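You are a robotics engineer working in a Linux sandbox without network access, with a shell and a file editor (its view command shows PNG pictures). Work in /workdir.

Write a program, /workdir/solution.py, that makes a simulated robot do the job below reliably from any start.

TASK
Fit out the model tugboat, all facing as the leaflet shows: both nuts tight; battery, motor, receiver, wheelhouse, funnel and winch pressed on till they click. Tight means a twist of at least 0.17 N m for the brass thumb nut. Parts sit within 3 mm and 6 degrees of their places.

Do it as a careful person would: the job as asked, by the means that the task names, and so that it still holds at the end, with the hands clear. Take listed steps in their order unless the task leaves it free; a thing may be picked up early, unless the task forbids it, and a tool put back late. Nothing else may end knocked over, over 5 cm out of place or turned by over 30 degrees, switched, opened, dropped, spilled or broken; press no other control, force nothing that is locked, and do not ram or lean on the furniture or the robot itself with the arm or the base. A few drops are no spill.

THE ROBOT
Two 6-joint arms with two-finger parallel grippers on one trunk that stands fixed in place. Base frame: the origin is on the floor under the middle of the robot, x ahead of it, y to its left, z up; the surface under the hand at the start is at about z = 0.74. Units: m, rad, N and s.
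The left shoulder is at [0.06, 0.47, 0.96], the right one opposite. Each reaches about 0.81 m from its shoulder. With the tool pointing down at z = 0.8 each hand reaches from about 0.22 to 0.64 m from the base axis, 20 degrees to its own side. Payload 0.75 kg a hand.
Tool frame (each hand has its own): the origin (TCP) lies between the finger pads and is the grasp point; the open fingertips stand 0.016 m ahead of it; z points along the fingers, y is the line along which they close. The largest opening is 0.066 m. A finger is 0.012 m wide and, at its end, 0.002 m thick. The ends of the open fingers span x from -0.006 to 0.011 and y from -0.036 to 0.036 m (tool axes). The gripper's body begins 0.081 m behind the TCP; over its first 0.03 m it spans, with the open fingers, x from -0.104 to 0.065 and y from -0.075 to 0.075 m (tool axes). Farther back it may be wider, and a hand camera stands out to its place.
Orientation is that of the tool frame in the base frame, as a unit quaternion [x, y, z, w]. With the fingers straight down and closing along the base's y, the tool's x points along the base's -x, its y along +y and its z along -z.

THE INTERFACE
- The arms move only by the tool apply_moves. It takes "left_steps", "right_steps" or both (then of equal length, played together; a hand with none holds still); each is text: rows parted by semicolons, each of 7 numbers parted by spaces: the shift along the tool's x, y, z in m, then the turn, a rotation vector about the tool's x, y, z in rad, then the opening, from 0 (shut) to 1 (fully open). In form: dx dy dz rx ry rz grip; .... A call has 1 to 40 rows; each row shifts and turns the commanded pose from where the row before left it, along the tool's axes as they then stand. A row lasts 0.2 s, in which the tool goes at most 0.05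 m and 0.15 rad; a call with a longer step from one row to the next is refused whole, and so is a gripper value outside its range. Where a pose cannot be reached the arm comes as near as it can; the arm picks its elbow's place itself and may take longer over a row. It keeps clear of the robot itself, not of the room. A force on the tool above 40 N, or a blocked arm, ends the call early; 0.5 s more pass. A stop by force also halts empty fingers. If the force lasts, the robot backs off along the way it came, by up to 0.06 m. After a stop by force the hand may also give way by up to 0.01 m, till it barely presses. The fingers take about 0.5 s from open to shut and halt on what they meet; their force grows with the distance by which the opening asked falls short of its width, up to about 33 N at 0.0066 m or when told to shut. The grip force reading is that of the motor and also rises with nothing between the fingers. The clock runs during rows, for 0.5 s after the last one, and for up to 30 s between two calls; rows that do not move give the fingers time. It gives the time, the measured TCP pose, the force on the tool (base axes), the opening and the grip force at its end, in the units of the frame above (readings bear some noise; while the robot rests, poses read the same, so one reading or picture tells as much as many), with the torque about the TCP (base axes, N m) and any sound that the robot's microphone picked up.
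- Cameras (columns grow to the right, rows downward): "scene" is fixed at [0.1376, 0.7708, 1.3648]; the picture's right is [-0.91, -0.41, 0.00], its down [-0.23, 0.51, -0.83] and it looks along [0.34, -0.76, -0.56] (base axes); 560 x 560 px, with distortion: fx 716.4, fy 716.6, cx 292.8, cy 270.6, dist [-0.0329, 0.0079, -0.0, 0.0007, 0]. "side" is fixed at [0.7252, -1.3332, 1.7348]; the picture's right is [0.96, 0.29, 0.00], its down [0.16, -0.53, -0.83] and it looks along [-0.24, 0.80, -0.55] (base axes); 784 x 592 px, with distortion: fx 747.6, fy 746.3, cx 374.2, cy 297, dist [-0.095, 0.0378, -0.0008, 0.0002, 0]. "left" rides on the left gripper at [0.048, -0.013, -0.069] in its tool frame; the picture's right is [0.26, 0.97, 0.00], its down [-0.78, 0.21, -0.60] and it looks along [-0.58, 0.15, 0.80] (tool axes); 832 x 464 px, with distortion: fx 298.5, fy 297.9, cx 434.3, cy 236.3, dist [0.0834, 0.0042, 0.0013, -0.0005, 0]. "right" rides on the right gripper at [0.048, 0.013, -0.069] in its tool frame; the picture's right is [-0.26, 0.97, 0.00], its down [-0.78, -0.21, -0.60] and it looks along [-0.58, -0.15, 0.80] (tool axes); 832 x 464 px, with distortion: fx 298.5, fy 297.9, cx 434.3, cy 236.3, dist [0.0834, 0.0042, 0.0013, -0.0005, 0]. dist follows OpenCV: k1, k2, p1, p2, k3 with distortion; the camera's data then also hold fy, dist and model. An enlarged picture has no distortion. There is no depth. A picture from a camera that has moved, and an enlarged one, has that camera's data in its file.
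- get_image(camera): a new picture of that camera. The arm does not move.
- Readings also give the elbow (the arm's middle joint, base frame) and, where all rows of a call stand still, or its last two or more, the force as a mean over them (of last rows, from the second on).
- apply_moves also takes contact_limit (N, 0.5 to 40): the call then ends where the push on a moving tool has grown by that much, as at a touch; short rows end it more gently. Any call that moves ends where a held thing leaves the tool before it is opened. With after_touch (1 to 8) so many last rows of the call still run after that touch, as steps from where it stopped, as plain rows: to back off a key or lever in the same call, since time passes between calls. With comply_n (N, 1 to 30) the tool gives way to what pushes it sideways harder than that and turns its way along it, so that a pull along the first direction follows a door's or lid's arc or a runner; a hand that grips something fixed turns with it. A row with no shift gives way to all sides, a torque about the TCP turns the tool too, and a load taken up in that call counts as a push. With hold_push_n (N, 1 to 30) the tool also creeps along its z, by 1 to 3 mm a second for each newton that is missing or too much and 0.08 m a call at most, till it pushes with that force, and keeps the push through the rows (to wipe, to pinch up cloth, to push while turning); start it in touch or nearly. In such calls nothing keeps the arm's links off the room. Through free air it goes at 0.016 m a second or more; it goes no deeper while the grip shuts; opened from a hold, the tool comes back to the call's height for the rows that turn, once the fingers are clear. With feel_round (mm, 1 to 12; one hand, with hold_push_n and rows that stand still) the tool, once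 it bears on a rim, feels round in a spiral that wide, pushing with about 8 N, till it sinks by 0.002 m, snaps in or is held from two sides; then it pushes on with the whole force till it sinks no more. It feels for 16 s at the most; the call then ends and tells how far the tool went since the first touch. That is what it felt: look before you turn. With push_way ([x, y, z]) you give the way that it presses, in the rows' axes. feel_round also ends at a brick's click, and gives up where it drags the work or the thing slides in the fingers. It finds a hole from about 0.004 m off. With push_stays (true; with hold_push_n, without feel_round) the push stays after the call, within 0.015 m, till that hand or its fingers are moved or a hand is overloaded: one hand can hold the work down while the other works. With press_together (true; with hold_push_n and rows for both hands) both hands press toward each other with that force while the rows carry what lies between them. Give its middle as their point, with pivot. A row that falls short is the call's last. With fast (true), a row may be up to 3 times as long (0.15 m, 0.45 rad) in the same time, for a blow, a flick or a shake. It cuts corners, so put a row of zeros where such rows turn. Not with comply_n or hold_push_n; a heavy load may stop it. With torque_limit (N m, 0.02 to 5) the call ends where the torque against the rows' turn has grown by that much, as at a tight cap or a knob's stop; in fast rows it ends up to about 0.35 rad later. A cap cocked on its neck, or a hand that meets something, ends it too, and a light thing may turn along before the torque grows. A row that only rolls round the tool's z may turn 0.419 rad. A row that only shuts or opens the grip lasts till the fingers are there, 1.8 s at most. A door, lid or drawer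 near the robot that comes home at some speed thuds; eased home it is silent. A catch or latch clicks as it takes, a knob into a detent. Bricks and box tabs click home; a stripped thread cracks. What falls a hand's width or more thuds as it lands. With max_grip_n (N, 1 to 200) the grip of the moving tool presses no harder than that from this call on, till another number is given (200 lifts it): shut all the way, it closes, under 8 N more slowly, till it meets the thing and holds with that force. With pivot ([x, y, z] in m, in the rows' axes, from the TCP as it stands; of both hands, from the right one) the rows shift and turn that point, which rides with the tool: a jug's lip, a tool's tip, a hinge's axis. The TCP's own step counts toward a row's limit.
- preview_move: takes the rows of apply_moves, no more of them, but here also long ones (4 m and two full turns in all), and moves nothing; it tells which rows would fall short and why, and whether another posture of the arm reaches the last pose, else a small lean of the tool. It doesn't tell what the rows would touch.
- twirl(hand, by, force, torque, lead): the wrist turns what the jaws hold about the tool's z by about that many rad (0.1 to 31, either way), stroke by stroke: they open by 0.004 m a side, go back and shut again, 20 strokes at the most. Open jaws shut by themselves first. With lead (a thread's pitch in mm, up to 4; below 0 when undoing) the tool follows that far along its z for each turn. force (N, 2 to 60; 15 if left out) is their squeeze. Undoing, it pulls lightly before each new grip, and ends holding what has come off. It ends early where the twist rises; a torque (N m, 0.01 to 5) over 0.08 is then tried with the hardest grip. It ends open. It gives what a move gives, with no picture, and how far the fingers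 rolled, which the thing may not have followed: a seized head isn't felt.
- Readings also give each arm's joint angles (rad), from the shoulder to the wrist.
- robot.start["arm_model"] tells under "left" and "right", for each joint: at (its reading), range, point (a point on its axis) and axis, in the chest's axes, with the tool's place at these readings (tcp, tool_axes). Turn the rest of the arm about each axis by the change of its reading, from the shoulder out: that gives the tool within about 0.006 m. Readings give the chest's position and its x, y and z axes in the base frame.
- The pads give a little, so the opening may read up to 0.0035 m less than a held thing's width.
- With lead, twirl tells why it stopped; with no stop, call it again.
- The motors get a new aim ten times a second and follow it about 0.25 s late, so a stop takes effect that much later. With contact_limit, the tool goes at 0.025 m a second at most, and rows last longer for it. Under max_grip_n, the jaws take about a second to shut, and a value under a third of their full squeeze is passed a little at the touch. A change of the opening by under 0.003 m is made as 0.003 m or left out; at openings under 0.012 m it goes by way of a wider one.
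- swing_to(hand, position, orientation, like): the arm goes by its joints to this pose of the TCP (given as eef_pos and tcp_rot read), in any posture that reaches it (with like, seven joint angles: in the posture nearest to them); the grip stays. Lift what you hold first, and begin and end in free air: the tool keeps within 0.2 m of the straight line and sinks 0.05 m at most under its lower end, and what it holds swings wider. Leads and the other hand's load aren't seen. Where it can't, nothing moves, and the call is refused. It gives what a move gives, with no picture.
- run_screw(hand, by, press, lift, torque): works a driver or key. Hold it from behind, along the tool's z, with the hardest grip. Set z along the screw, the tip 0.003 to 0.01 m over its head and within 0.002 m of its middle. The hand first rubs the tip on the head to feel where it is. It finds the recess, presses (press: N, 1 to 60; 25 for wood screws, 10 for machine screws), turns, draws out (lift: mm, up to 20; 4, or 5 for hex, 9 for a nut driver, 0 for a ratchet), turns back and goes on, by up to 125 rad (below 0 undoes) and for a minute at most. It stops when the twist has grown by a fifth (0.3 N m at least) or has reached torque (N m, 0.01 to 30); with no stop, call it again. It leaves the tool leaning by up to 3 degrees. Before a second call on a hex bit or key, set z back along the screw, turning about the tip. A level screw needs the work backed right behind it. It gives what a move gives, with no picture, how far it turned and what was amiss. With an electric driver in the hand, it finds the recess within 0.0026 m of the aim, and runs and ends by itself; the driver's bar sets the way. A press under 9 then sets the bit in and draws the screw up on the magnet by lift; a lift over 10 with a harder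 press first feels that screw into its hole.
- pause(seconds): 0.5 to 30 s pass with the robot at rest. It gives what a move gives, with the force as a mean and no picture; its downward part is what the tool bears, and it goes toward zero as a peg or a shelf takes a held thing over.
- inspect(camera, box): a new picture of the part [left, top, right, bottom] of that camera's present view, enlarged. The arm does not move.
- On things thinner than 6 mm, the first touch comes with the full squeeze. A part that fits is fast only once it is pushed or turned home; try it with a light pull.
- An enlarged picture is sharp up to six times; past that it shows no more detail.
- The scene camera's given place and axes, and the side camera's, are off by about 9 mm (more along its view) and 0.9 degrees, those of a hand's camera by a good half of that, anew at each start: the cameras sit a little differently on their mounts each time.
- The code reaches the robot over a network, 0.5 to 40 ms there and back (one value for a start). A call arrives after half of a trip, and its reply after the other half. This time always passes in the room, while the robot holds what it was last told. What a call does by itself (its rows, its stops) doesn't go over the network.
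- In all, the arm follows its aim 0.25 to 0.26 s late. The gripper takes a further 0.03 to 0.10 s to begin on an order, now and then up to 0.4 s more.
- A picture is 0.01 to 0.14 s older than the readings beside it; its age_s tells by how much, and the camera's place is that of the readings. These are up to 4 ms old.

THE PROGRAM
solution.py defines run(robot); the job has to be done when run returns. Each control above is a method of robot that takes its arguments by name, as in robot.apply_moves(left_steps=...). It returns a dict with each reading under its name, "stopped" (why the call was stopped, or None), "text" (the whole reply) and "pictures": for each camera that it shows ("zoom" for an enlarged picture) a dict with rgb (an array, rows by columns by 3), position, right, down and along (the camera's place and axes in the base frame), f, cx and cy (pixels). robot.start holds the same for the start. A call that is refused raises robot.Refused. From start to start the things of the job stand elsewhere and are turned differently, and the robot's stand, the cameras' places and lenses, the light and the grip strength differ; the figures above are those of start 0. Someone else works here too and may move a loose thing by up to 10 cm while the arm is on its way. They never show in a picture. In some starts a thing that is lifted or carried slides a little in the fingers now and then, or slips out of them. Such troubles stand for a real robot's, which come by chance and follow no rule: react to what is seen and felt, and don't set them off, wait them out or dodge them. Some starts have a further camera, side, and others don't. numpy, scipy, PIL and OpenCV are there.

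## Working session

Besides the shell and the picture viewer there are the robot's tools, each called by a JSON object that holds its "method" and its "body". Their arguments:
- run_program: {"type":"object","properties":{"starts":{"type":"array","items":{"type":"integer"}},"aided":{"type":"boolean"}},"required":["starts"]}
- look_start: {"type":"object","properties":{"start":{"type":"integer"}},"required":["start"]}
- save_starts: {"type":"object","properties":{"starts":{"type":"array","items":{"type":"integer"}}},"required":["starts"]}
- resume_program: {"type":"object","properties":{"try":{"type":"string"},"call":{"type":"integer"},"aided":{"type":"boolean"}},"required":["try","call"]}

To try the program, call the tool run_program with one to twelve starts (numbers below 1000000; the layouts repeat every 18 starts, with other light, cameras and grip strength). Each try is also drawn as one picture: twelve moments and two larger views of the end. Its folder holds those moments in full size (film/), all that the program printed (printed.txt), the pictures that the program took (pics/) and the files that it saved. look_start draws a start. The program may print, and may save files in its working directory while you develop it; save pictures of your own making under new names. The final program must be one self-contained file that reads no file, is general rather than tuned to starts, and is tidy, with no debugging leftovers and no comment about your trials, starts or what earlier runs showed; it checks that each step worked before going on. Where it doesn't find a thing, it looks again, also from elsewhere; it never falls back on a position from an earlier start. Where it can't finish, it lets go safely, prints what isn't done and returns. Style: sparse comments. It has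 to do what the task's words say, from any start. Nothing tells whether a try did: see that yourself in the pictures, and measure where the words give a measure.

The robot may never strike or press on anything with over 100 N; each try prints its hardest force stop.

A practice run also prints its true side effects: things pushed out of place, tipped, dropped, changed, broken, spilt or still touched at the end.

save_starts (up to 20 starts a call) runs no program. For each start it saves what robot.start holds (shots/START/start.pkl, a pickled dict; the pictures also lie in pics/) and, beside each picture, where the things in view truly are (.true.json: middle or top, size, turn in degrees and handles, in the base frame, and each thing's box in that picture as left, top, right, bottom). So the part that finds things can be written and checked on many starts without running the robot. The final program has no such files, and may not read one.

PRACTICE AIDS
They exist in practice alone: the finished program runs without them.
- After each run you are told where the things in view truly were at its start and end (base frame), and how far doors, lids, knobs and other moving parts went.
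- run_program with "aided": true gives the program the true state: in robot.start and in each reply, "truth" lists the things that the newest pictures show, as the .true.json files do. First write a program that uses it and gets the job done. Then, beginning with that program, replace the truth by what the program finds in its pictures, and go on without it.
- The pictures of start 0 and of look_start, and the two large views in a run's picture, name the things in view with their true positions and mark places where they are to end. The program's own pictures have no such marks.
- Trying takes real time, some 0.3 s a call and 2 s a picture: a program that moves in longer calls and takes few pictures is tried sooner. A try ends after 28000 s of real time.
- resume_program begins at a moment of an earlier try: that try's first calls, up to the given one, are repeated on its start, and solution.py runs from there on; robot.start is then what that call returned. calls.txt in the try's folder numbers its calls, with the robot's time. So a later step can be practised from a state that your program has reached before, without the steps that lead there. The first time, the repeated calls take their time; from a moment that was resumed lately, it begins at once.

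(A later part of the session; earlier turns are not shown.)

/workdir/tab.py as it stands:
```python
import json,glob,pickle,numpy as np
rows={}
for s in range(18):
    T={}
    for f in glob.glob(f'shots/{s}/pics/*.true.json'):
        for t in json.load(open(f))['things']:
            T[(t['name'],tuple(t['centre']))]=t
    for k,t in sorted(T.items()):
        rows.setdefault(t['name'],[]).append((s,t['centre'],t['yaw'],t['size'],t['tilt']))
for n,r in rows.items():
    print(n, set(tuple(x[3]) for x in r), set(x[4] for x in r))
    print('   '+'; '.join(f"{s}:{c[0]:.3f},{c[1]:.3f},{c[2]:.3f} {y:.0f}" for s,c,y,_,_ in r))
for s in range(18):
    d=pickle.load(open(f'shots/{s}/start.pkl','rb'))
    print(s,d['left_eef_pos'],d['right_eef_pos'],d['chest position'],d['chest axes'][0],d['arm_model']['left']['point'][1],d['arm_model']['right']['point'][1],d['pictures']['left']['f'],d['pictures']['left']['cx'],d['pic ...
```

View /workdir/v/leaf.png

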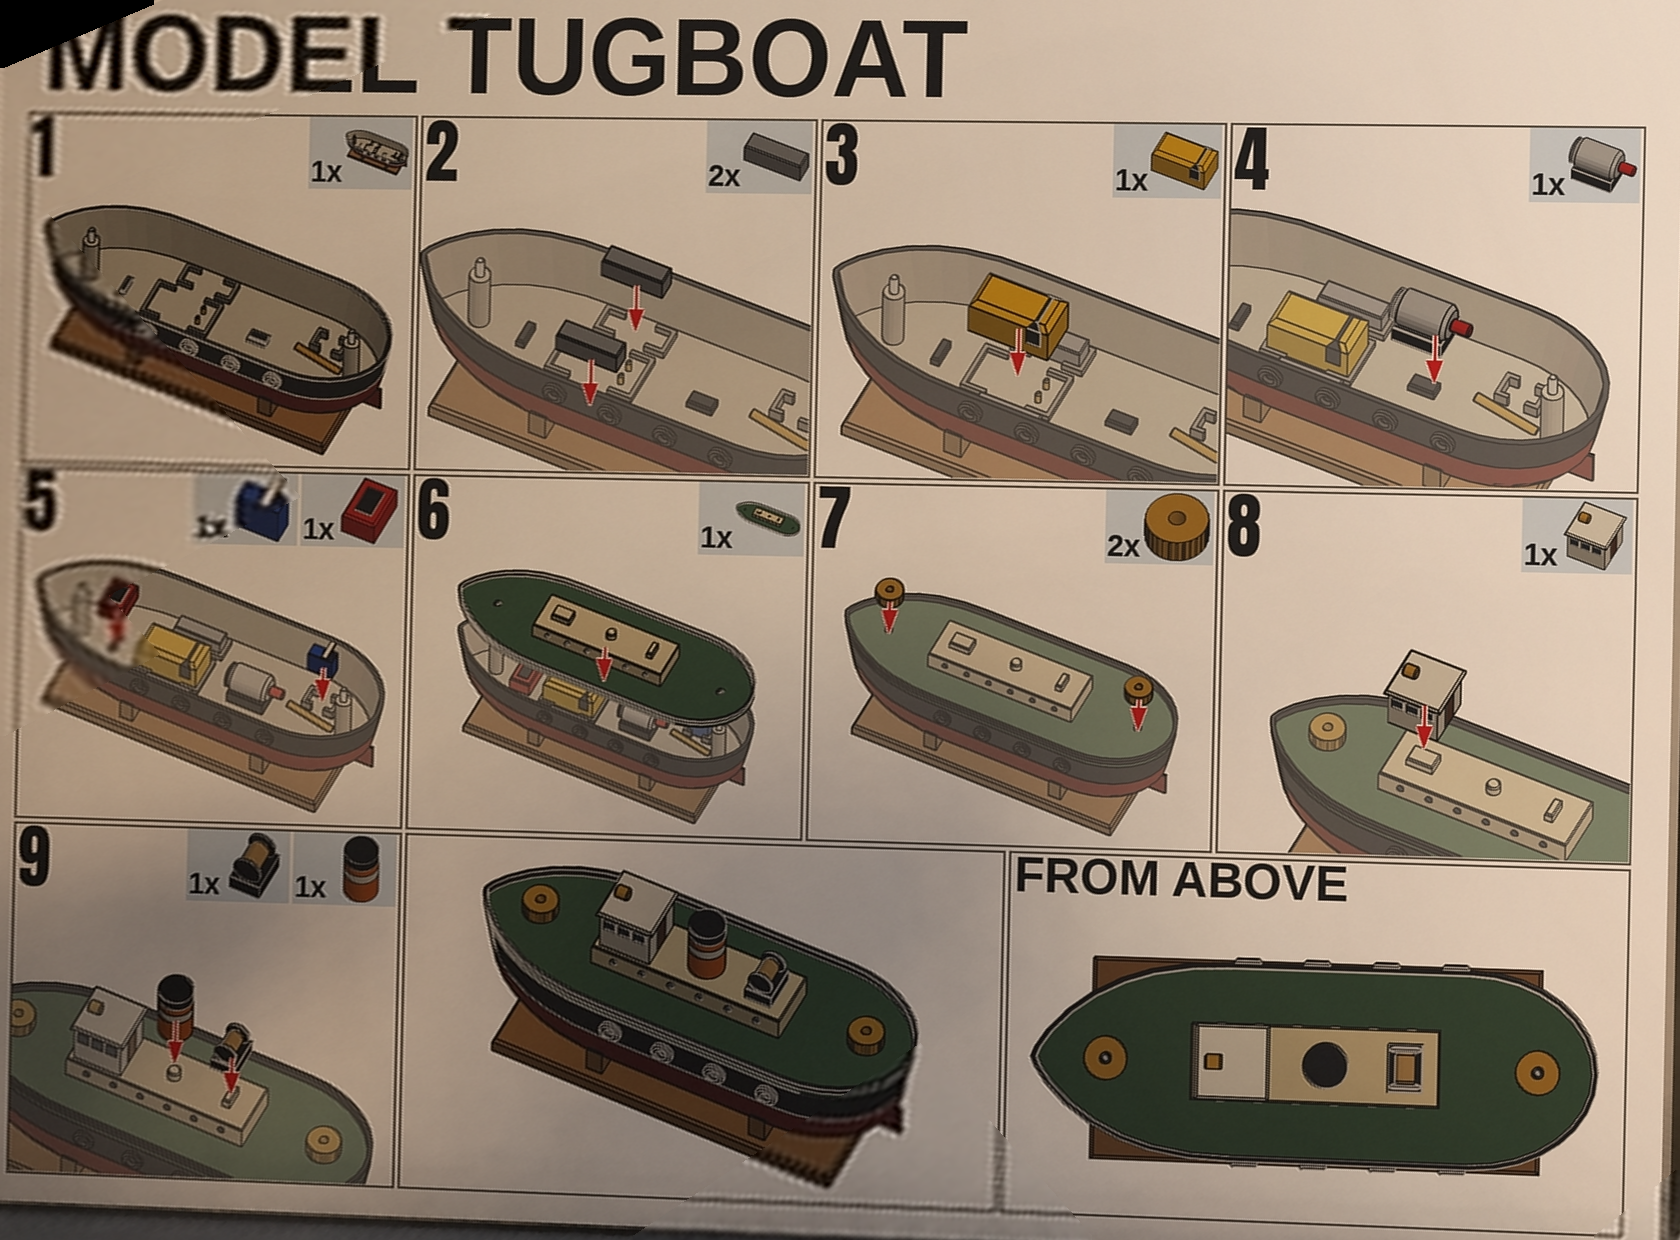

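```bash
cd /workdir; cat > solution.py <<'E'
import numpy as np, os, time, json
from scipy.spatial.transform import Rotation as Ro
def pose(r,h): return np.array(r[h+'_eef_pos']), Ro.from_quat(r[h+'_tcp_rot'])
def show(tag,r,h):
    p,R=pose(r,h)
    print(tag,r['clock'],np.round(p*1000,1),np.round(np.degrees((R*Ro.from_euler('y',np.pi)).as_rotvec()),2),r[h+'_force'],r[h+'_torque'],r[h+'_joint angles'],r['stopped'],list(r['pictures']))
def run(robot):
    print(os.getcwd(), os.listdir('.'), os.path.exists('/workdir/tab.py'))
    print(json.dumps(robot.start.get('truth'))[:600])
    h='left'
    r=robot.start; show('start',r,h)
    def mv(rows,**k):
        t=time.time()
        r=robot.apply_moves(**{h+'_steps':';'.join(' '.join('%.5f'%x for x in row) for row in rows)},**k)
        show('%.1fs '%(time.time()-t)+str(np.round(np.sum(rows,0)[:6]*1000,1)),r,h)
        return r
    r=mv([[0,0,0,0,0,0,1]])
    print(r['text']); print([k for k in r])
    r=mv([[0,0,0,0,0,0,1]])
    r=mv([[-0.04,0,0,0,0,0,1]]*3)
    r=mv([[0,0,0,0,0,0,1]])
    for i in range(5): r=mv([[-0.001,0,0,0,0,0,1]])
    for i in range(5): r=mv([[0.001,0,0,0,0,0,1]])
    for i in range(4): r=mv([[0,0.002,0,0,0,0,1]])
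    for i in range(4): r=mv([[0,-0.002,0,0,0,0,1]])
    r=mv([[0,-0.03,0.03,0,0,0,1]]*3)
    for i in range(4): r=mv([[0,0,0.002,0,0,0,1]])
    for i in range(4): r=mv([[0,0,-0.002,0,0,0,1]])
    t=time.time(); r=robot.pause(seconds=1); show('pause %.1f'%(time.time()-t),r,h)
    t=time.time(); r=robot.get_image(camera=h); print(time.time()-t, r['text'], list(r))
    t=time.time(); r=robot.inspect(camera=h,box=[300,50,600,250]); print(time.time()-t, r['text'],{k:(v if k!='rgb' else v.shape) for k,v in r['pictures']['zoom'].items()})
    t=time.time(); r=robot.preview_move(left_steps='-0.3 0 0 0 0 0 1; -0.2 0 0 0 0 0 1'); print(time.time()-t, r)
E
```

```text
(no output)
```

{"method": "run_program", "body": {"starts": [0], "aided": true}}

```text
start 0: the program ran to its end; ended at 25 s after 35 calls; force stops 0; side effects: none; picture: runs/003_start0/film.png
truly, at the start (base frame, m): open tugboat hull middle [0.473, 0.038, 0.788], turned -96.0 degrees; green tugboat deck middle [0.31, 0.04, 0.754], turned -94.0 degrees; blue rudder servo middle [0.564, -0.173, 0.754], turned 40.0 degrees; ballast bar middle [0.611, -0.144, 0.748], turned -109.0 degrees; ballast bar middle [0.428, -0.24, 0.748], turned 72.0 degrees; yellow battery pack middle [0.283, 0.266, 0.754], turned 176.0 degrees; drive motor middle [0.604, 0.227, 0.755], turned 147.0 degrees; red radio receiver middle [0.525, 0.272, 0.748], turned 34.0 degrees; brass thumb nut middle [0.47, -0.18, 0.748], turned 79.0 degrees; brass thumb nut middle [0.254, -0.175, 0.748], turned 144.0 degrees; white wheelhouse middle [0.377, 0.324, 0.762], turned -44.0 degrees; orange funnel middle [0.591, -0.271, 0.761], turned 119.0 degrees; towing winch middle [0.536, -0.232, 0.753], turned 12.0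 degrees; capstan drum middle [0.443, -0.39, 0.778], turned -90.0 degrees; planked capstan base middle [0.453, -0.55, 0.798], turned -90.0 degrees
truly, at the end (base frame, m): open tugboat hull middle [0.473, 0.038, 0.788], turned -96.0 degrees; green tugboat deck middle [0.31, 0.04, 0.754], turned -94.0 degrees; blue rudder servo middle [0.564, -0.173, 0.754], turned 40.0 degrees; ballast bar middle [0.611, -0.144, 0.748], turned -109.0 degrees; ballast bar middle [0.428, -0.24, 0.748], turned 72.0 degrees; yellow battery pack middle [0.283, 0.266, 0.754], turned 176.0 degrees; drive motor middle [0.604, 0.227, 0.755], turned 147.0 degrees; red radio receiver middle [0.525, 0.272, 0.748], turned 34.0 degrees; brass thumb nut middle [0.47, -0.18, 0.748], turned 79.0 degrees; brass thumb nut middle [0.254, -0.175, 0.748], turned 144.0 degrees; white wheelhouse middle [0.377, 0.324, 0.762], turned -44.0 degrees; orange funnel middle [0.591, -0.271, 0.761], turned 119.0 degrees; towing winch middle [0.536, -0.232, 0.753], turned 12.0 degrees; capstan drum middle [0.443, -0.39, 0.778], turned -90.0 degrees; tugboat leaflet middle [0.779, 0.001, 0.873], turned -91.0 degrees; planked capstan base middle [0.453, -0.55, 0.798], turned -90.0 degrees
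hort': 'row 1, 2 (row 1: the arm is stretched; short by 0.281 m and 0.0 rad; no clear posture reaches the last pose from here)', 'truth': [{'name': 'open tugboat hull', 'centre': [0.473, 0.038, 0.788], 'size': [0.327, 0.119, 0.096], 'yaw': -96.0, 'tilt': 0, 'foot_top_z': [0.74, 0.836]}, {'name': 'green tugboat deck', 'centre': [0.31, 0.04, 0.754], 'size': [0.328, 0.113, 0.029], 'yaw': -94.0, 'tilt': 0, 'foot_top_z': [0.74, 0.769]}, {'name': 'blue rudder servo', 'centre': [0.564, -0.173, 0.754], 'size': [0.023, 0.02, 0.029], 'yaw': 40.0, 'tilt': 0, 'foot_top_z': [0.74, 0.769]}, {'name': 'ballast bar', 'centre': [0.611, -0.144, 0.748], 'size': [0.044, 0.014, 0.016], 'yaw': -109.0, 'tilt': 0, 'foot_top_z': [0.74, 0.756]}, {'name': 'ballast bar', 'centre': [0.428, -0.24, 0.748], 'size': [0.044, 0.014, 0.016], 'yaw': 72.0, 'tilt': 0, 'foot_top_z': [0.74, 0.756]}, {'name': 'yellow battery pack', 'centre': [0.283, 0.266, 0.754], 'size': [0.056, 0.03, 0.029], 'yaw': 176.0, 'tilt': 0, 'foot_top_z': [0.74, 0.769]}, {'name': 'drive motor', 'centre': [0.604, 0.227, 0.755], 'size': [0.049, 0.026, 0.031], 'yaw': 147.0, 'tilt': 0, 'foot_top_z': [0.74, 0.771]}, {'name': 'red radio receiver', 'centre': [0.525, 0.272, 0.748], 'size': [0.022, 0.032, 0.016], 'yaw': 34.0, 'tilt': 0, 'foot_top_z': [0.74, 0.756]}, {'name': 'brass thumb nut', 'centre': [0.47, -0.18, 0.748], 'size': [0.025, 0.025, 0.016], 'yaw': 79.0, 'tilt': 0, 'foot_top_z': [0.74, 0.756]}, {'name': 'brass thumb nut', 'centre': [0.254, -0.175, 0.748], 'size': [0.025, 0.025, 0.016], 'yaw': 144.0, 'tilt': 0, 'foot_top_z': [0.74, 0.756]}, {'name': 'white wheelhouse', 'centre': [0.377, 0.324, 0.762], 'size': [0.043, 0.043, 0.043], 'yaw': -44.0, 'tilt': 0, 'foot_top_z': [0.74, 0.783]}, {'name': 'orange funnel', 'centre': [0.591, -0.271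, 0.761], 'size': [0.026, 0.026, 0.042], 'yaw': 119.0, 'tilt': 0, 'foot_top_z': [0.74, 0.782]}, {'name': 'towing winch', 'centre': [0.536, -0.232, 0.753], 'size': [0.02, 0.028, 0.026], 'yaw': 12.0, 'tilt': 0, 'foot_top_z': [0.74, 0.766]}, {'name': 'capstan drum', 'centre': [0.443, -0.39, 0.778], 'size': [0.058, 0.058, 0.076], 'yaw': -90.0, 'tilt': 0, 'foot_top_z': [0.74, 0.816]}, {'name': 'tugboat leaflet', 'centre': [0.779, 0.001, 0.873], 'size': [0.42, 0.193, 0.265], 'yaw': -91.0, 'tilt': 0, 'foot_top_z': [0.74, 1.005]}, {'name': 'planked capstan base', 'centre': [0.453, -0.55, 0.798], 'size': [0.17, 0.17, 0.116], 'yaw': -90.0, 'tilt': 0, 'foot_top_z': [0.74, 0.856]}], 'pictures': {}}
```

```bash
cd /workdir; cut -c1-330 runs/003_start0/printed.txt; ls runs/003_start0/pics
```

```text
/workdir/runs/003_start0 ['.link', 'solution.py', 'printed.txt', 'pics'] True
[{"name": "open tugboat hull", "centre": [0.473, 0.038, 0.788], "size": [0.327, 0.119, 0.096], "yaw": -96.0, "tilt": 0, "foot_top_z": [0.74, 0.836]}, {"name": "green tugboat deck", "centre": [0.31, 0.04, 0.754], "size": [0.328, 0.113, 0.029], "yaw": -94.0, "tilt": 0, "foot_top_z": [0.74, 0.769]}, {"name": "blue rudder servo", "c
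start 0.0 [325.9 135.7 992.8] [ 0.8   0.57 -0.11] [0.3, 0.4, 0.2] [-0.03, -0.01, 0.02] [0.899, 0.257, 0.0, 1.456, 0.0, 1.447, 0.895] None ['scene', 'right', 'left', 'side']
0.3s [0 0 0 0 0 0] 0.8 [326.3 135.9 992.9] [ 0.92  0.46 -0.11] [-0.6, 1.2, 0.1] [-0.05, -0.05, 0.03] [0.899, 0.257, 0.0, 1.456, -0.003, 1.447, 0.895] None []
clock: 0.8
left_eef_pos: [0.3263, 0.1359, 0.9929]
left_tcp_rot: [0.001, 1.0, 0.008, -0.004]
left_force: [-0.6, 1.2, 0.1]
left_mean force: [-0.43, 0.93, -0.46]
left_torque: [-0.05, -0.05, 0.03]
left_width: 0.0661
left_grip_force: 0.0
left_joint angles: [0.899, 0.257, 0.0, 1.456, -0.003, 1.447, 0.895]
left_elbow: [0.1431, 0.365, 1.235]
right_eef_pos: [0.3724, -0.1876, 1.0021]
right_tcp_rot: [-0.002, 1.0, -0.004, -0.005]
right_force: [1.0, 1.8, -0.2]
right_mean force: [0.44, 0.44, 0.38]
right_torque: [-0.07, -0.02, 0.01]
right_width: 0.0661
right_grip_force: 0.0
right_joint angles: [0.735, 0.23, 0.0, 1.464, 0.0, 1.463, 0.731]
right_elbow: [0.154, -0.385, 1.2391]
left joints allow a turn about the tool's z of: [3.84, -2.094]
chest position: [0.0001, -0.0, 0.9599]
chest axes: [[1.0, 0.0, 0.0], [0.0, 1.0, 0.0], [0.0, 0.0, 1.0]]
['stopped', 'text', 'clock', 'left_eef_pos', 'left_tcp_rot', 'left_force', 'left_mean force', 'left_torque', 'left_width', 'left_grip_force', 'left_joint angles', 'left_elbow', 'right_eef_pos', 'right_tcp_rot', 'right_force', 'right_mean force', 'right_torque', 'right_width', 'right_grip_force', 'right_joint angles', 'right_elbo
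0.3s [0 0 0 0 0 0] 1.5 [326.4 135.9 992.9] [ 0.92  0.46 -0.11] [-0.7, 1.0, -0.5] [-0.06, -0.01, 0.01] [0.899, 0.257, 0.0, 1.456, -0.003, 1.447, 0.895] None []
0.4s [-120.    0.    0.    0.    0.    0.] 2.6 [444.5 136.9 993. ] [0.8  0.57 0.11] [-4.0, 1.8, -0.9] [-0.04, 0.02, -0.02] [0.716, 0.572, 0.0, 0.956, -0.003, 1.63, 0.717] None []
0.3s [0 0 0 0 0 0] 3.4 [445.5 136.1 993.3] [ 0.8   0.57 -0.  ] [-4.0, 3.5, -0.3] [-0.07, -0.06, -0.01] [0.716, 0.578, 0.0, 0.946, -0.003, 1.634, 0.716] None []
0.3s [-1.  0.  0.  0.  0.  0.] 4.1 [446.5 135.2 992.9] [ 0.8   0.57 -0.  ] [-3.6, 3.9, -2.0] [-0.12, -0.02, -0.01] [0.716, 0.583, 0.0, 0.937, -0.003, 1.639, 0.714] None []
0.3s [-1.  0.  0.  0.  0.  0.] 4.8 [446.7 135.  992.8] [ 0.8   0.57 -0.11] [-4.7, 4.0, -1.1] [-0.08, -0.03, 0.02] [0.716, 0.585, 0.0, 0.935, -0.003, 1.639, 0.714] None []
0.3s [-1.  0.  0.  0.  0.  0.] 5.5 [447.6 134.2 992.7] [ 0.8   0.57 -0.11] [-4.8, 3.3, -1.5] [-0.06, -0.05, 0.02] [0.716, 0.592, 0.0, 0.923, -0.003, 1.644, 0.712] None []
0.6s [-1.  0.  0.  0.  0.  0.] 6.2 [448.1 133.9 992.9] [ 0.8   0.57 -0.23] [-4.5, 2.8, -2.0] [-0.06, -0.05, 0.01] [0.716, 0.595, 0.0, 0.916, -0.003, 1.648, 0.71] None []
0.3s [-1.  0.  0.  0.  0.  0.] 6.9 [448.3 133.9 993.3] [ 0.8   0.57 -0.23] [-4.0, 3.0, -1.1] [-0.03, -0.06, 0.0] [0.716, 0.595, 0.0, 0.916, -0.003, 1.648, 0.71] None []
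0.3s [1. 0. 0. 0. 0. 0.] 7.7 [448.4 133.8 993.3] [ 0.8   0.57 -0.23] [-3.9, 3.0, -1.3] [0.0, -0.06, 0.02] [0.716, 0.595, 0.0, 0.915, -0.003, 1.648, 0.71] None []
0.3s [1. 0. 0. 0. 0. 0.] 8.4 [448.5 133.9 993.3] [ 0.8   0.57 -0.23] [-1.8, 2.2, -1.3] [-0.04, -0.02, -0.01] [0.716, 0.595, 0.0, 0.915, -0.003, 1.648, 0.71] None []
0.3s [1. 0. 0. 0. 0. 0.] 9.1 [448.5 133.9 993.2] [ 0.8   0.57 -0.23] [2.0, -1.9, 1.2] [0.03, 0.08, -0.01] [0.716, 0.595, 0.0, 0.916, -0.003, 1.648, 0.71] None []
0.3s [1. 0. 0. 0. 0. 0.] 9.8 [448.1 133.9 992. ] [ 0.8   0.57 -0.11] [2.5, -2.2, 1.1] [0.05, 0.04, 0.0] [0.716, 0.595, 0.0, 0.92, -0.003, 1.646, 0.71] None []
0.3s [1. 0. 0. 0. 0. 0.] 10.5 [448.  134.5 990.5] [ 1.03  0.8  -0.11] [2.3, -2.2, 1.2] [0.06, 0.06, -0.03] [0.716, 0.595, 0.0, 0.925, -0.003, 1.642, 0.71] None []
0.6s [0. 2. 0. 0. 0. 0.] 11.2 [446.5 135.6 985.7] [ 1.26  1.26 -0.11] [3.2, -2.3, 1.8] [0.04, 0.05, 0.0] [0.716, 0.595, 0.0, 0.942, -0.003, 1.635, 0.71] None []
0.3s [0. 2. 0. 0. 0. 0.] 12.0 [446.8 137.4 983.7] [ 1.37  1.37 -0.11] [4.4, -3.7, 2.3] [0.01, 0.07, -0.03] [0.71, 0.595, 0.0, 0.949, -0.002, 1.634, 0.707] None []
0.3s [0. 2. 0. 0. 0. 0.] 12.7 [446.2 138.9 982. ] [ 1.49  1.49 -0.23] [6.0, -4.0, 0.9] [0.09, 0.04, -0.02] [0.71, 0.59, 0.0, 0.962, -0.002, 1.628, 0.705] None []
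0.3s [0. 2. 0. 0. 0. 0.] 13.4 [446.5 140.7 982.5] [ 1.6   1.6  -0.23] [3.6, -3.8, 1.3] [0.07, 0.02, 0.0] [0.707, 0.586, 0.0, 0.969, -0.002, 1.627, 0.703] None []
0.3s [ 0. -2.  0.  0.  0.  0.] 14.1 [446.4 140.8 982.6] [ 1.6   1.6  -0.23] [3.6, -2.6, 0.7] [0.08, 0.01, 0.01] [0.707, 0.586, 0.0, 0.969, -0.002, 1.627, 0.702] None []
0.3s [ 0. -2.  0.  0.  0.  0.] 14.8 [446.8 140.7 983.1] [ 1.49  1.49 -0.23] [-1.6, 1.7, -1.7] [-0.03, -0.07, 0.04] [0.707, 0.586, 0.0, 0.965, -0.002, 1.627, 0.702] None []
0.3s [ 0. -2.  0.  0.  0.  0.] 15.6 [447.1 139.3 986.3] [ 1.26  1.26 -0.11] [-1.7, 1.5, -1.7] [-0.03, -0.02, 0.06] [0.709, 0.586, 0.0, 0.956, -0.002, 1.632, 0.705] None []
0.6s [ 0. -2.  0.  0.  0.  0.] 16.3 [447.3 137.2 990.4] [ 1.03  0.92 -0.11] [-3.5, 3.7, -1.0] [-0.02, -0.1, 0.02] [0.71, 0.586, 0.0, 0.941, -0.002, 1.637, 0.707] None []
0.4s [  0. -90.  90.   0.   0.   0.] 17.4 [443.6  47.9 901. ] [ 1.03  0.69 -0.34] [-5.0, 4.6, -0.9] [0.0, -0.09, -0.02] [0.834, 0.92, 0.0, 0.628, -0.002, 1.614, 0.826] None []
0.3s [0. 0. 2. 0. 0. 0.] 18.1 [444.1  47.  901.5] [ 0.92  0.57 -0.34] [-3.3, 3.4, 0.6] [0.04, 0.02, 0.0] [0.834, 0.922, 0.0, 0.623, -0.002, 1.614, 0.827] None []
0.3s [0. 0. 2. 0. 0. 0.] 18.8 [444.2  47.2 897.8] [ 1.15  0.8  -0.34] [-3.6, 3.6, 0.0] [0.05, 0.02, -0.03] [0.834, 0.93, 0.0, 0.621, -0.002, 1.614, 0.827] None []
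0.3s [0. 0. 2. 0. 0. 0.] 19.6 [444.9  46.3 897.7] [ 0.92  0.57 -0.34] [-2.0, 2.4, 0.1] [0.07, 0.03, 0.04] [0.834, 0.93, 0.0, 0.621, -0.002, 1.609, 0.827] None []
0.3s [0. 0. 2. 0. 0. 0.] 20.3 [445.5  45.6 897.3] [ 0.69  0.34 -0.34] [-1.3, 1.0, 2.2] [0.08, 0.0, 0.01] [0.834, 0.93, 0.0, 0.623, -0.002, 1.604, 0.827] None []
0.3s [ 0.  0. -2.  0.  0.  0.] 21.0 [445.4  45.6 896.4] [ 0.69  0.46 -0.34] [-3.0, 3.2, -1.2] [-0.02, -0.08, -0.03] [0.834, 0.932, 0.0, 0.621, -0.002, 1.602, 0.827] None []
0.6s [ 0.  0. -2.  0.  0.  0.] 21.7 [445.1  46.1 897.2] [ 0.92  0.69 -0.34] [-4.6, 4.7, -1.4] [0.0, -0.05, -0.01] [0.834, 0.932, 0.0, 0.618, -0.002, 1.611, 0.827] None []
0.3s [ 0.  0. -2.  0.  0.  0.] 22.4 [445.   46.4 899.2] [ 0.92  0.69 -0.34] [-3.8, 5.3, -0.6] [-0.05, -0.07, -0.03] [0.834, 0.934, 0.0, 0.609, -0.002, 1.62, 0.827] None []
0.3s [ 0.  0. -2.  0.  0.  0.] 23.1 [444.9  46.7 900.7] [ 1.03  0.69 -0.34] [-4.2, 3.9, -1.6] [-0.07, -0.06, 0.02] [0.834, 0.934, 0.0, 0.604, -0.002, 1.625, 0.827] None []
pause 0.5 24.7 [445.   46.6 900.8] [ 1.03  0.69 -0.34] [-4.0, 4.0, -1.0] [-0.07, -0.07, 0.02] [0.834, 0.934, 0.0, 0.604, -0.002, 1.625, 0.827] None []
0.8082342147827148 taken ['stopped', 'text', 'taken', 'truth', 'pictures']
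0.6552844047546387 2.36 times; it has an f, cx and cy of its own {'position': array([0.3974, 0.033 , 0.9703]), 'right': array([-0.2502,  0.968 ,  0.0185]), 'down': array([0.7835, 0.1912, 0.5912]), 'along': array([ 0.5689,  0.1625, -0.8062]), 'f': 705.0, 'cx': 380.8, 'cy': 428.2, 'age_s': 0.08, 'rgb': (461, 832, 3)}
0.12594389915466309 {'stopped': None, 'text': 'left hand would fall short: row 1, 2 (row 1: the arm is stretched; short by 0.281 m and 0.0 rad; no clear posture reaches the last pose from here)', 'left hand would fall short': 'row 1, 2 (row 1: the arm is stretched; short by 0.281 m and 0.0 rad; no clear posture reaches the last 
000_left.json
000_left.png
000_right.json
000_right.png
000_scene.json
000_scene.png
000_side.json
000_side.png
037_left.json
037_left.png
038_zoom.json
038_zoom.png
```

```bash
cd /workdir; mkdir -p dev; cat > dev/kin.py <<'E'
import numpy as np
from scipy.spatial.transform import Rotation as Ro
J6=[0,1,3,4,5,6]
def rot(v): return Ro.from_rotvec(v).as_matrix()
def rv(R): return Ro.from_matrix(R).as_rotvec()
def T_(R=None,p=None):
    T=np.eye(4)
    if R is not None: T[:3,:3]=R
    if p is not None: T[:3,3]=p
    return T
def inv(T):
    return T_(T[:3,:3].T,-T[:3,:3].T@T[:3,3])
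def read(r,h): return T_(Ro.from_quat(r[h+'_tcp_rot']).as_matrix(),r[h+'_eef_pos'])
DOWN=np.diag([-1.,1,-1])
def down(p,yaw=0,pitch=0): return T_(rot([0,0,yaw])@DOWN@rot([0,pitch,0]),p)
class Kin:
    def __init__(s,start,h):
        m=start['arm_model'][h]
        s.q0=np.array(m['at'])[J6]; s.pt=np.array(m['point'])[J6]+[0,0,0.96]
        a=np.array(m['axis'])[J6]; s.ax=a/np.linalg.norm(a,axis=1)[:,None]
        s.rng=np.array(m['range'])[J6]
        s.T0=T_(Ro.from_matrix(np.array(m['tool_axes']).T).as_matrix(),np.array(m['tcp'])+[0,0,0.96])
    def fk(s,q,jac=False):
        T=np.eye(4); A=[];P=[]
        for i in range(6):
            A.append(T[:3,:3]@s.ax[i]); P.append(T[:3,:3]@s.pt[i]+T[:3,3])
            R=rot(s.ax[i]*(q[i]-s.q0[i])); T=T@T_(R,s.pt[i]-R@s.pt[i])
        T=T@s.T0
        if not jac: return T
        A=np.array(A);P=np.array(P)
        return T,np.vstack([np.cross(A,T[:3,3]-P).T,A.T])
    def ik(s,T,q):
        q=np.array(q,float)
        for i in range(60):
            F,J=s.fk(q,True)
            e=np.r_[T[:3,3]-F[:3,3],rv(T[:3,:3]@F[:3,:3].T)]
            if np.abs(e).max()<1e-7: break
            d=np.linalg.solve(J.T@J+1e-7*np.eye(6),J.T@e)
            q+=d*min(1,0.3/np.abs(d).max())
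        return q
def rows(A,B,g,step=0.04,turn=0.12,n=None):
    D=inv(A)@B; w=rv(D[:3,:3])
    n=n or max(1,int(np.ceil(max(np.linalg.norm(D[:3,3])/step,np.linalg.norm(w)/turn))))
    return [list(rot(w*i/n).T@D[:3,3]/n)+list(w/n)+[g] for i in range(n)]
def txt(rows): return ';'.join(' '.join('%.6f'%x for x in r) for r in rows)
E
cat > solution.py <<'E'
import sys; sys.path.insert(0,'/workdir/dev')
from kin import *
import pickle
def run(robot):
    h='left'; K=Kin(robot.start,h); log=[]
    C=down([0.47,0.1,0.90])
    r=robot.swing_to(hand=h,position=list(C[:3,3]),orientation=list(Ro.from_matrix(C[:3,:3]).as_quat()))
    print(r['text'])
    q=K.ik(C,K.q0); qa=q.copy()
    def go(qn,tag,extra=0):
        nonlocal C,q
        N=K.fk(qn)
        r=robot.apply_moves(**{h+'_steps':txt(rows(C,N,1)+[[0]*6+[1]]*extra)})
        C=N;q=qn.copy()
        r.pop('pictures'); log.append((tag,q.copy(),r))
    go(qa,'init')
    for i in range(6):
        for step,n in((0.003,12),(-0.003,24),(0.003,12)):
            for k in range(n):
                qn=q.copy(); qn[i]+=step; go(qn,'j%d'%i)
    for i in range(8): go(q,'rest',10)
    pickle.dump((robot.start['arm_model'],log),open('log.pkl','wb'))
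E
```

```text
(no output)
```

{"method": "run_program", "body": {"starts": [0], "aided": true}}

```text
start 0: the program ran to its end; ended at 232 s after 298 calls; force stops 0; side effects: none; picture: runs/004_start0/film.png
truly, at the start (base frame, m): open tugboat hull middle [0.473, 0.038, 0.788], turned -96.0 degrees; green tugboat deck middle [0.31, 0.04, 0.754], turned -94.0 degrees; blue rudder servo middle [0.564, -0.173, 0.754], turned 40.0 degrees; ballast bar middle [0.611, -0.144, 0.748], turned -109.0 degrees; ballast bar middle [0.428, -0.24, 0.748], turned 72.0 degrees; yellow battery pack middle [0.283, 0.266, 0.754], turned 176.0 degrees; drive motor middle [0.604, 0.227, 0.755], turned 147.0 degrees; red radio receiver middle [0.525, 0.272, 0.748], turned 34.0 degrees; brass thumb nut middle [0.47, -0.18, 0.748], turned 79.0 degrees; brass thumb nut middle [0.254, -0.175, 0.748], turned 144.0 degrees; white wheelhouse middle [0.377, 0.324, 0.762], turned -44.0 degrees; orange funnel middle [0.591, -0.271, 0.761], turned 119.0 degrees; towing winch middle [0.536, -0.232, 0.753], turned 12.0 degrees; capstan drum middle [0.443, -0.39, 0.778], turned -90.0 degrees; planked capstan base middle [0.453, -0.55, 0.798], turned -90.0 degrees
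truly, at the end (base frame, m): open tugboat hull middle [0.473, 0.038, 0.788], turned -96.0 degrees; green tugboat deck middle [0.31, 0.04, 0.754], turned -94.0 degrees; blue rudder servo middle [0.564, -0.173, 0.754], turned 40.0 degrees; ballast bar middle [0.611, -0.144, 0.748], turned -109.0 degrees; ballast bar middle [0.428, -0.24, 0.748], turned 72.0 degrees; yellow battery pack middle [0.283, 0.266, 0.754], turned 176.0 degrees; drive motor middle [0.604, 0.227, 0.755], turned 147.0 degrees; red radio receiver middle [0.525, 0.272, 0.748], turned 34.0 degrees; brass thumb nut middle [0.47, -0.18, 0.748], turned 79.0 degrees; brass thumb nut middle [0.254, -0.175, 0.748], turned 144.0 degrees; white wheelhouse middle [0.377, 0.324, 0.762], turned -44.0 degrees; orange funnel middle [0.591, -0.271, 0.761], turned 119.0 degrees; towing winch middle [0.536, -0.232, 0.753], turned 12.0 degrees; capstan drum middle [0.443, -0.39, 0.778], turned -90.0 degrees; tugboat leaflet middle [0.779, 0.001, 0.873], turned -91.0 degrees; planked capstan base middle [0.453, -0.55, 0.798], turned -90.0 degrees
clock: 1.4
left_eef_pos: [0.467, 0.104, 0.8915]
left_tcp_rot: [-0.001, 1.0, 0.007, -0.008]
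left_force: [-3.6, 3.3, 0.4]
left_torque: [0.01, -0.02, 0.04]
left_width: 0.0661
left_grip_force: 0.1
left_joint angles: [0.733, 0.785, 0.0, 0.916, 0.0, 1.463, 0.733]
left_elbow: [0.249, 0.2999, 1.13]
right_eef_pos: [0.3725, -0.1876, 1.0021]
right_tcp_rot: [-0.002, 1.0, -0.004, -0.005]
right_force: [-0.1, -0.2, 0.7]
right_torque: [-0.05, 0.01, 0.0]
right_width: 0.0661
right_grip_force: 0.0
right_joint angles: [0.735, 0.23, 0.0, 1.464, 0.0, 1.463, 0.731]
right_elbow: [0.154, -0.385, 1.2391]
chest position: [0.0001, -0.0, 0.9599]
chest axes: [[1.0, 0.0, 0.0], [0.0, 1.0, 0.0], [0.0, 0.0, 1.0]]
```

```bash
cd /workdir; cat > dev/plot.py <<'E'
import cv2,numpy as np
COL=[(200,0,0),(0,140,0),(0,0,220),(0,150,200),(180,0,180),(160,160,0),(0,0,0),(120,120,120)]
def panel(series,title='',w=500,h=300,line=True,xl=None,yl=None):
    im=np.full((h,w,3),255,np.uint8)
    xs=np.concatenate([np.asarray(s[0],float) for s in series]); ys=np.concatenate([np.asarray(s[1],float) for s in series])
    x0,x1=xl or (np.nanmin(xs),np.nanmax(xs)); y0,y1=yl or (np.nanmin(ys),np.nanmax(ys))
    if x1==x0:x1+=1
    if y1==y0:y1+=1
    fx=lambda x:(45+(np.asarray(x)-x0)/(x1-x0)*(w-55)); fy=lambda y:(h-20-(np.asarray(y)-y0)/(y1-y0)*(h-40))
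    def ticks(a,b):
        st=10**np.floor(np.log10((b-a)/4)); st*=min([1,2,5,10],key=lambda k:abs((b-a)/st/k-6))
        return np.arange(np.ceil(a/st),np.floor(b/st)+1)*st
    for t in ticks(x0,x1): cv2.line(im,(int(fx(t)),20),(int(fx(t)),h-20),(225,)*3); cv2.putText(im,'%g'%round(t,6),(int(fx(t))-10,h-5),0,0.35,(0,0,0))
    for t in ticks(y0,y1): cv2.line(im,(45,int(fy(t))),(w-10,int(fy(t))),(225,)*3); cv2.putText(im,'%g'%round(t,6),(2,int(fy(t))+4),0,0.35,(0,0,0))
    for k,(x,y) in enumerate(series):
        P=np.c_[fx(x),fy(y)]; P=P[np.isfinite(P).all(1)].astype(np.int32)
        if line: cv2.polylines(im,[P],False,COL[k%8],1,cv2.LINE_AA)
        for p in P: cv2.circle(im,tuple(int(v) for v in p),2,COL[k%8],-1)
    cv2.putText(im,title,(50,14),0,0.45,(0,0,0))
    return im
def grid(ims,n):
    h=max(i.shape[0] for i in ims); w=max(i.shape[1] for i in ims)
    ims=[cv2.copyMakeBorder(i,0,h-i.shape[0],0,w-i.shape[1],0) for i in ims]
    ims=list(ims)+[np.zeros_like(ims[0])]*(-len(ims)%n)
    return np.vstack([np.hstack(ims[i:i+n]) for i in range(0,len(ims),n)])
E
cat > a1.py <<'E'
import sys; sys.path.insert(0,'dev')
from kin import *; from plot import *
import pickle
am,log=pickle.load(open('runs/004_start0/log.pkl','rb'))
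K=Kin({'arm_model':am},'left')
qc=np.array([l[1] for l in log]); qr=np.array([np.array(l[2]['left_joint angles'])[J6] for l in log])
qm=np.array([K.ik(read(l[2],'left'),l[1]) for l in log])
print('ik-read',np.round((qm-qr).mean(0)*1e3,2),np.round((qm-qr).std(0)*1e3,2))
P=[]
for i in range(6):
    m=np.array([l[0]=='j%d'%i for l in log])
    P.append(panel([((qc[m,i]-qc[0,i])*1e3,(qr[m,i]-qc[0,i])*1e3)],'joint %d'%i))
for i in range(6):
    P.append(panel([(np.arange(len(log)),(qr[:,i]-qc[:,i])*1e3)],'err joint %d'%i))
cv2.imwrite('v/a.png',grid(P,3))
E
python3 a1.py
```

```text
ik-read [-0.29  0.03 -0.13 -0.05  0.07 -0.02] [0.76 1.15 1.95 0.93 1.72 0.85]
```

View /workdir/v/a.png

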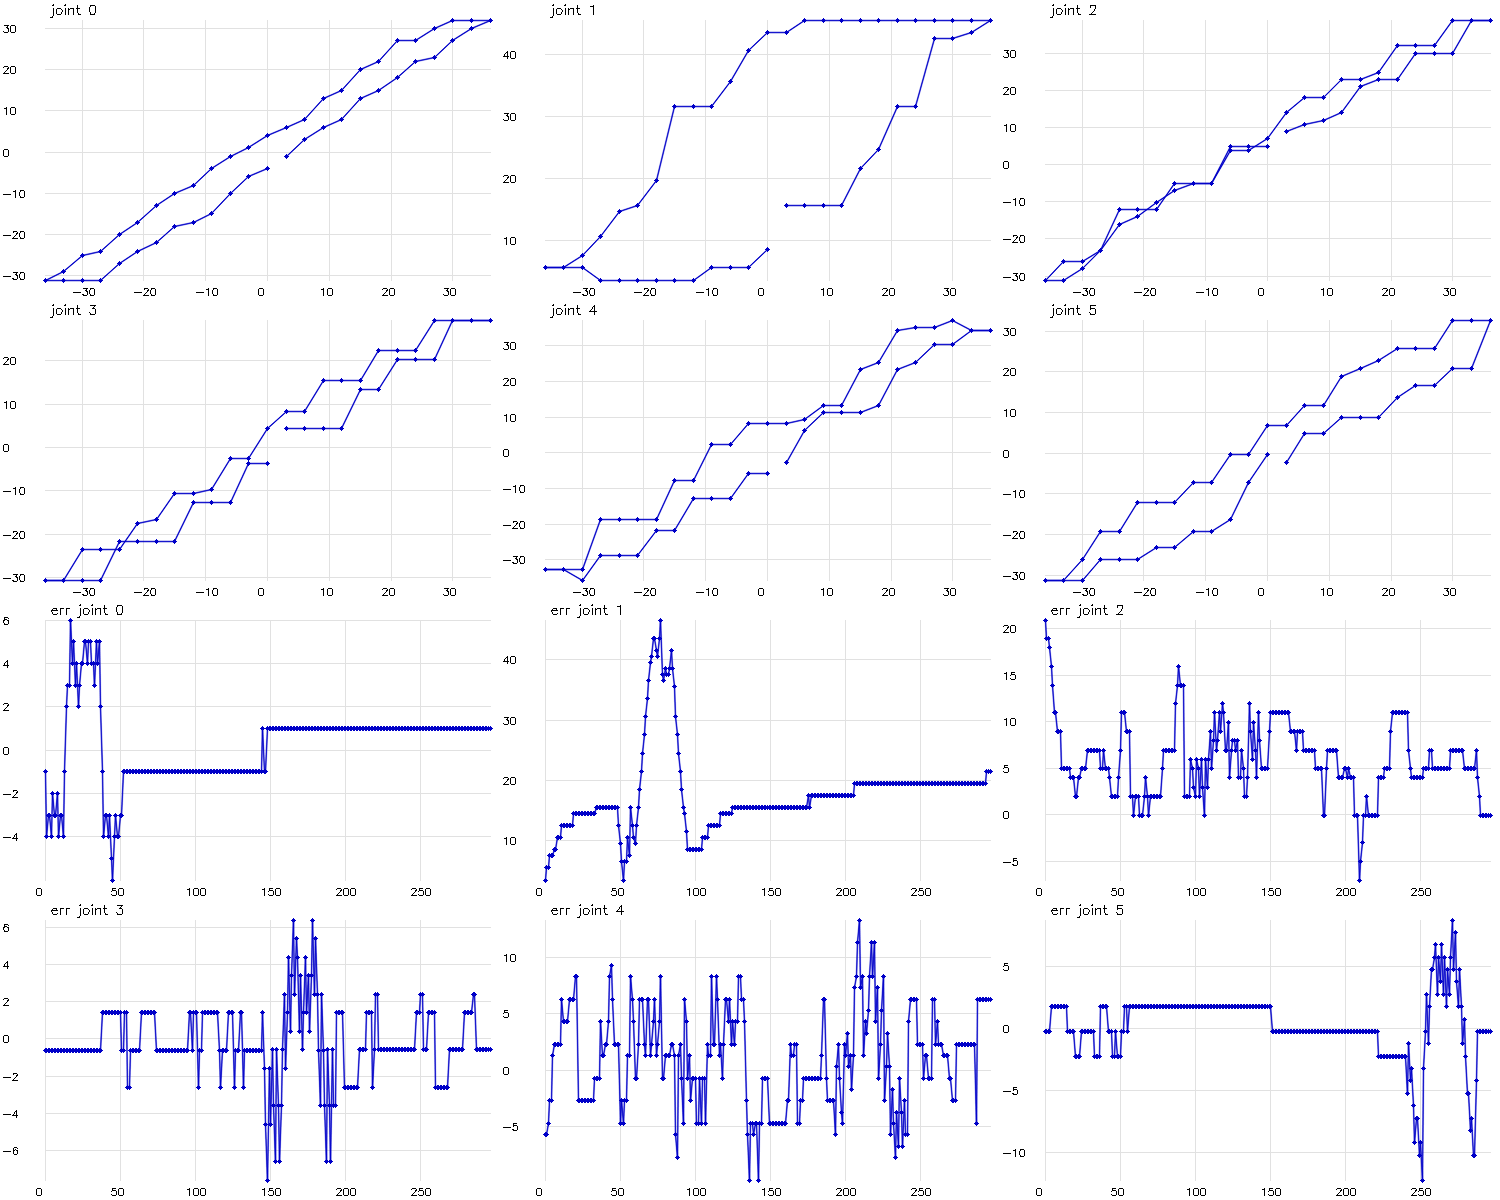

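```bash
cd /workdir; cat > a1.py <<'E'
import sys; sys.path.insert(0,'dev')
from kin import *; from plot import *
import pickle
am,log=pickle.load(open('runs/004_start0/log.pkl','rb'))
K=Kin({'arm_model':am},'left')
qc=np.array([l[1] for l in log]); qr=np.array([np.array(l[2]['left_joint angles'])[J6] for l in log])
tau=np.array([K.fk(q,True)[1].T@np.r_[l[2]['left_force'],l[2]['left_torque']] for q,l in zip(qr,log)])
P=[]
for i in range(6):
    P.append(panel([((qr[:,i]-qc[:,i])*1e3,tau[:,i])],'tau vs err joint %d'%i,line=False))
e=np.array([(read(l[2],'left')[:3,3]-K.fk(l[1])[:3,3])*1e3 for l in log])
u=np.array([0.41,-0.37,0]);u/=np.linalg.norm(u); t=np.cross([0,0,1],u)
n=np.arange(len(log))
P.append(panel([(n,e@u)],'radial'));P.append(panel([(n,e@t)],'tang'));P.append(panel([(n,e[:,2])],'z'))
for i in (0,1,2): P.append(panel([(n,tau[:,i])],'tau %d'%i))
cv2.imwrite('v/a.png',grid(P,3))
E
python3 a1.py
```

```text
(no output)
```

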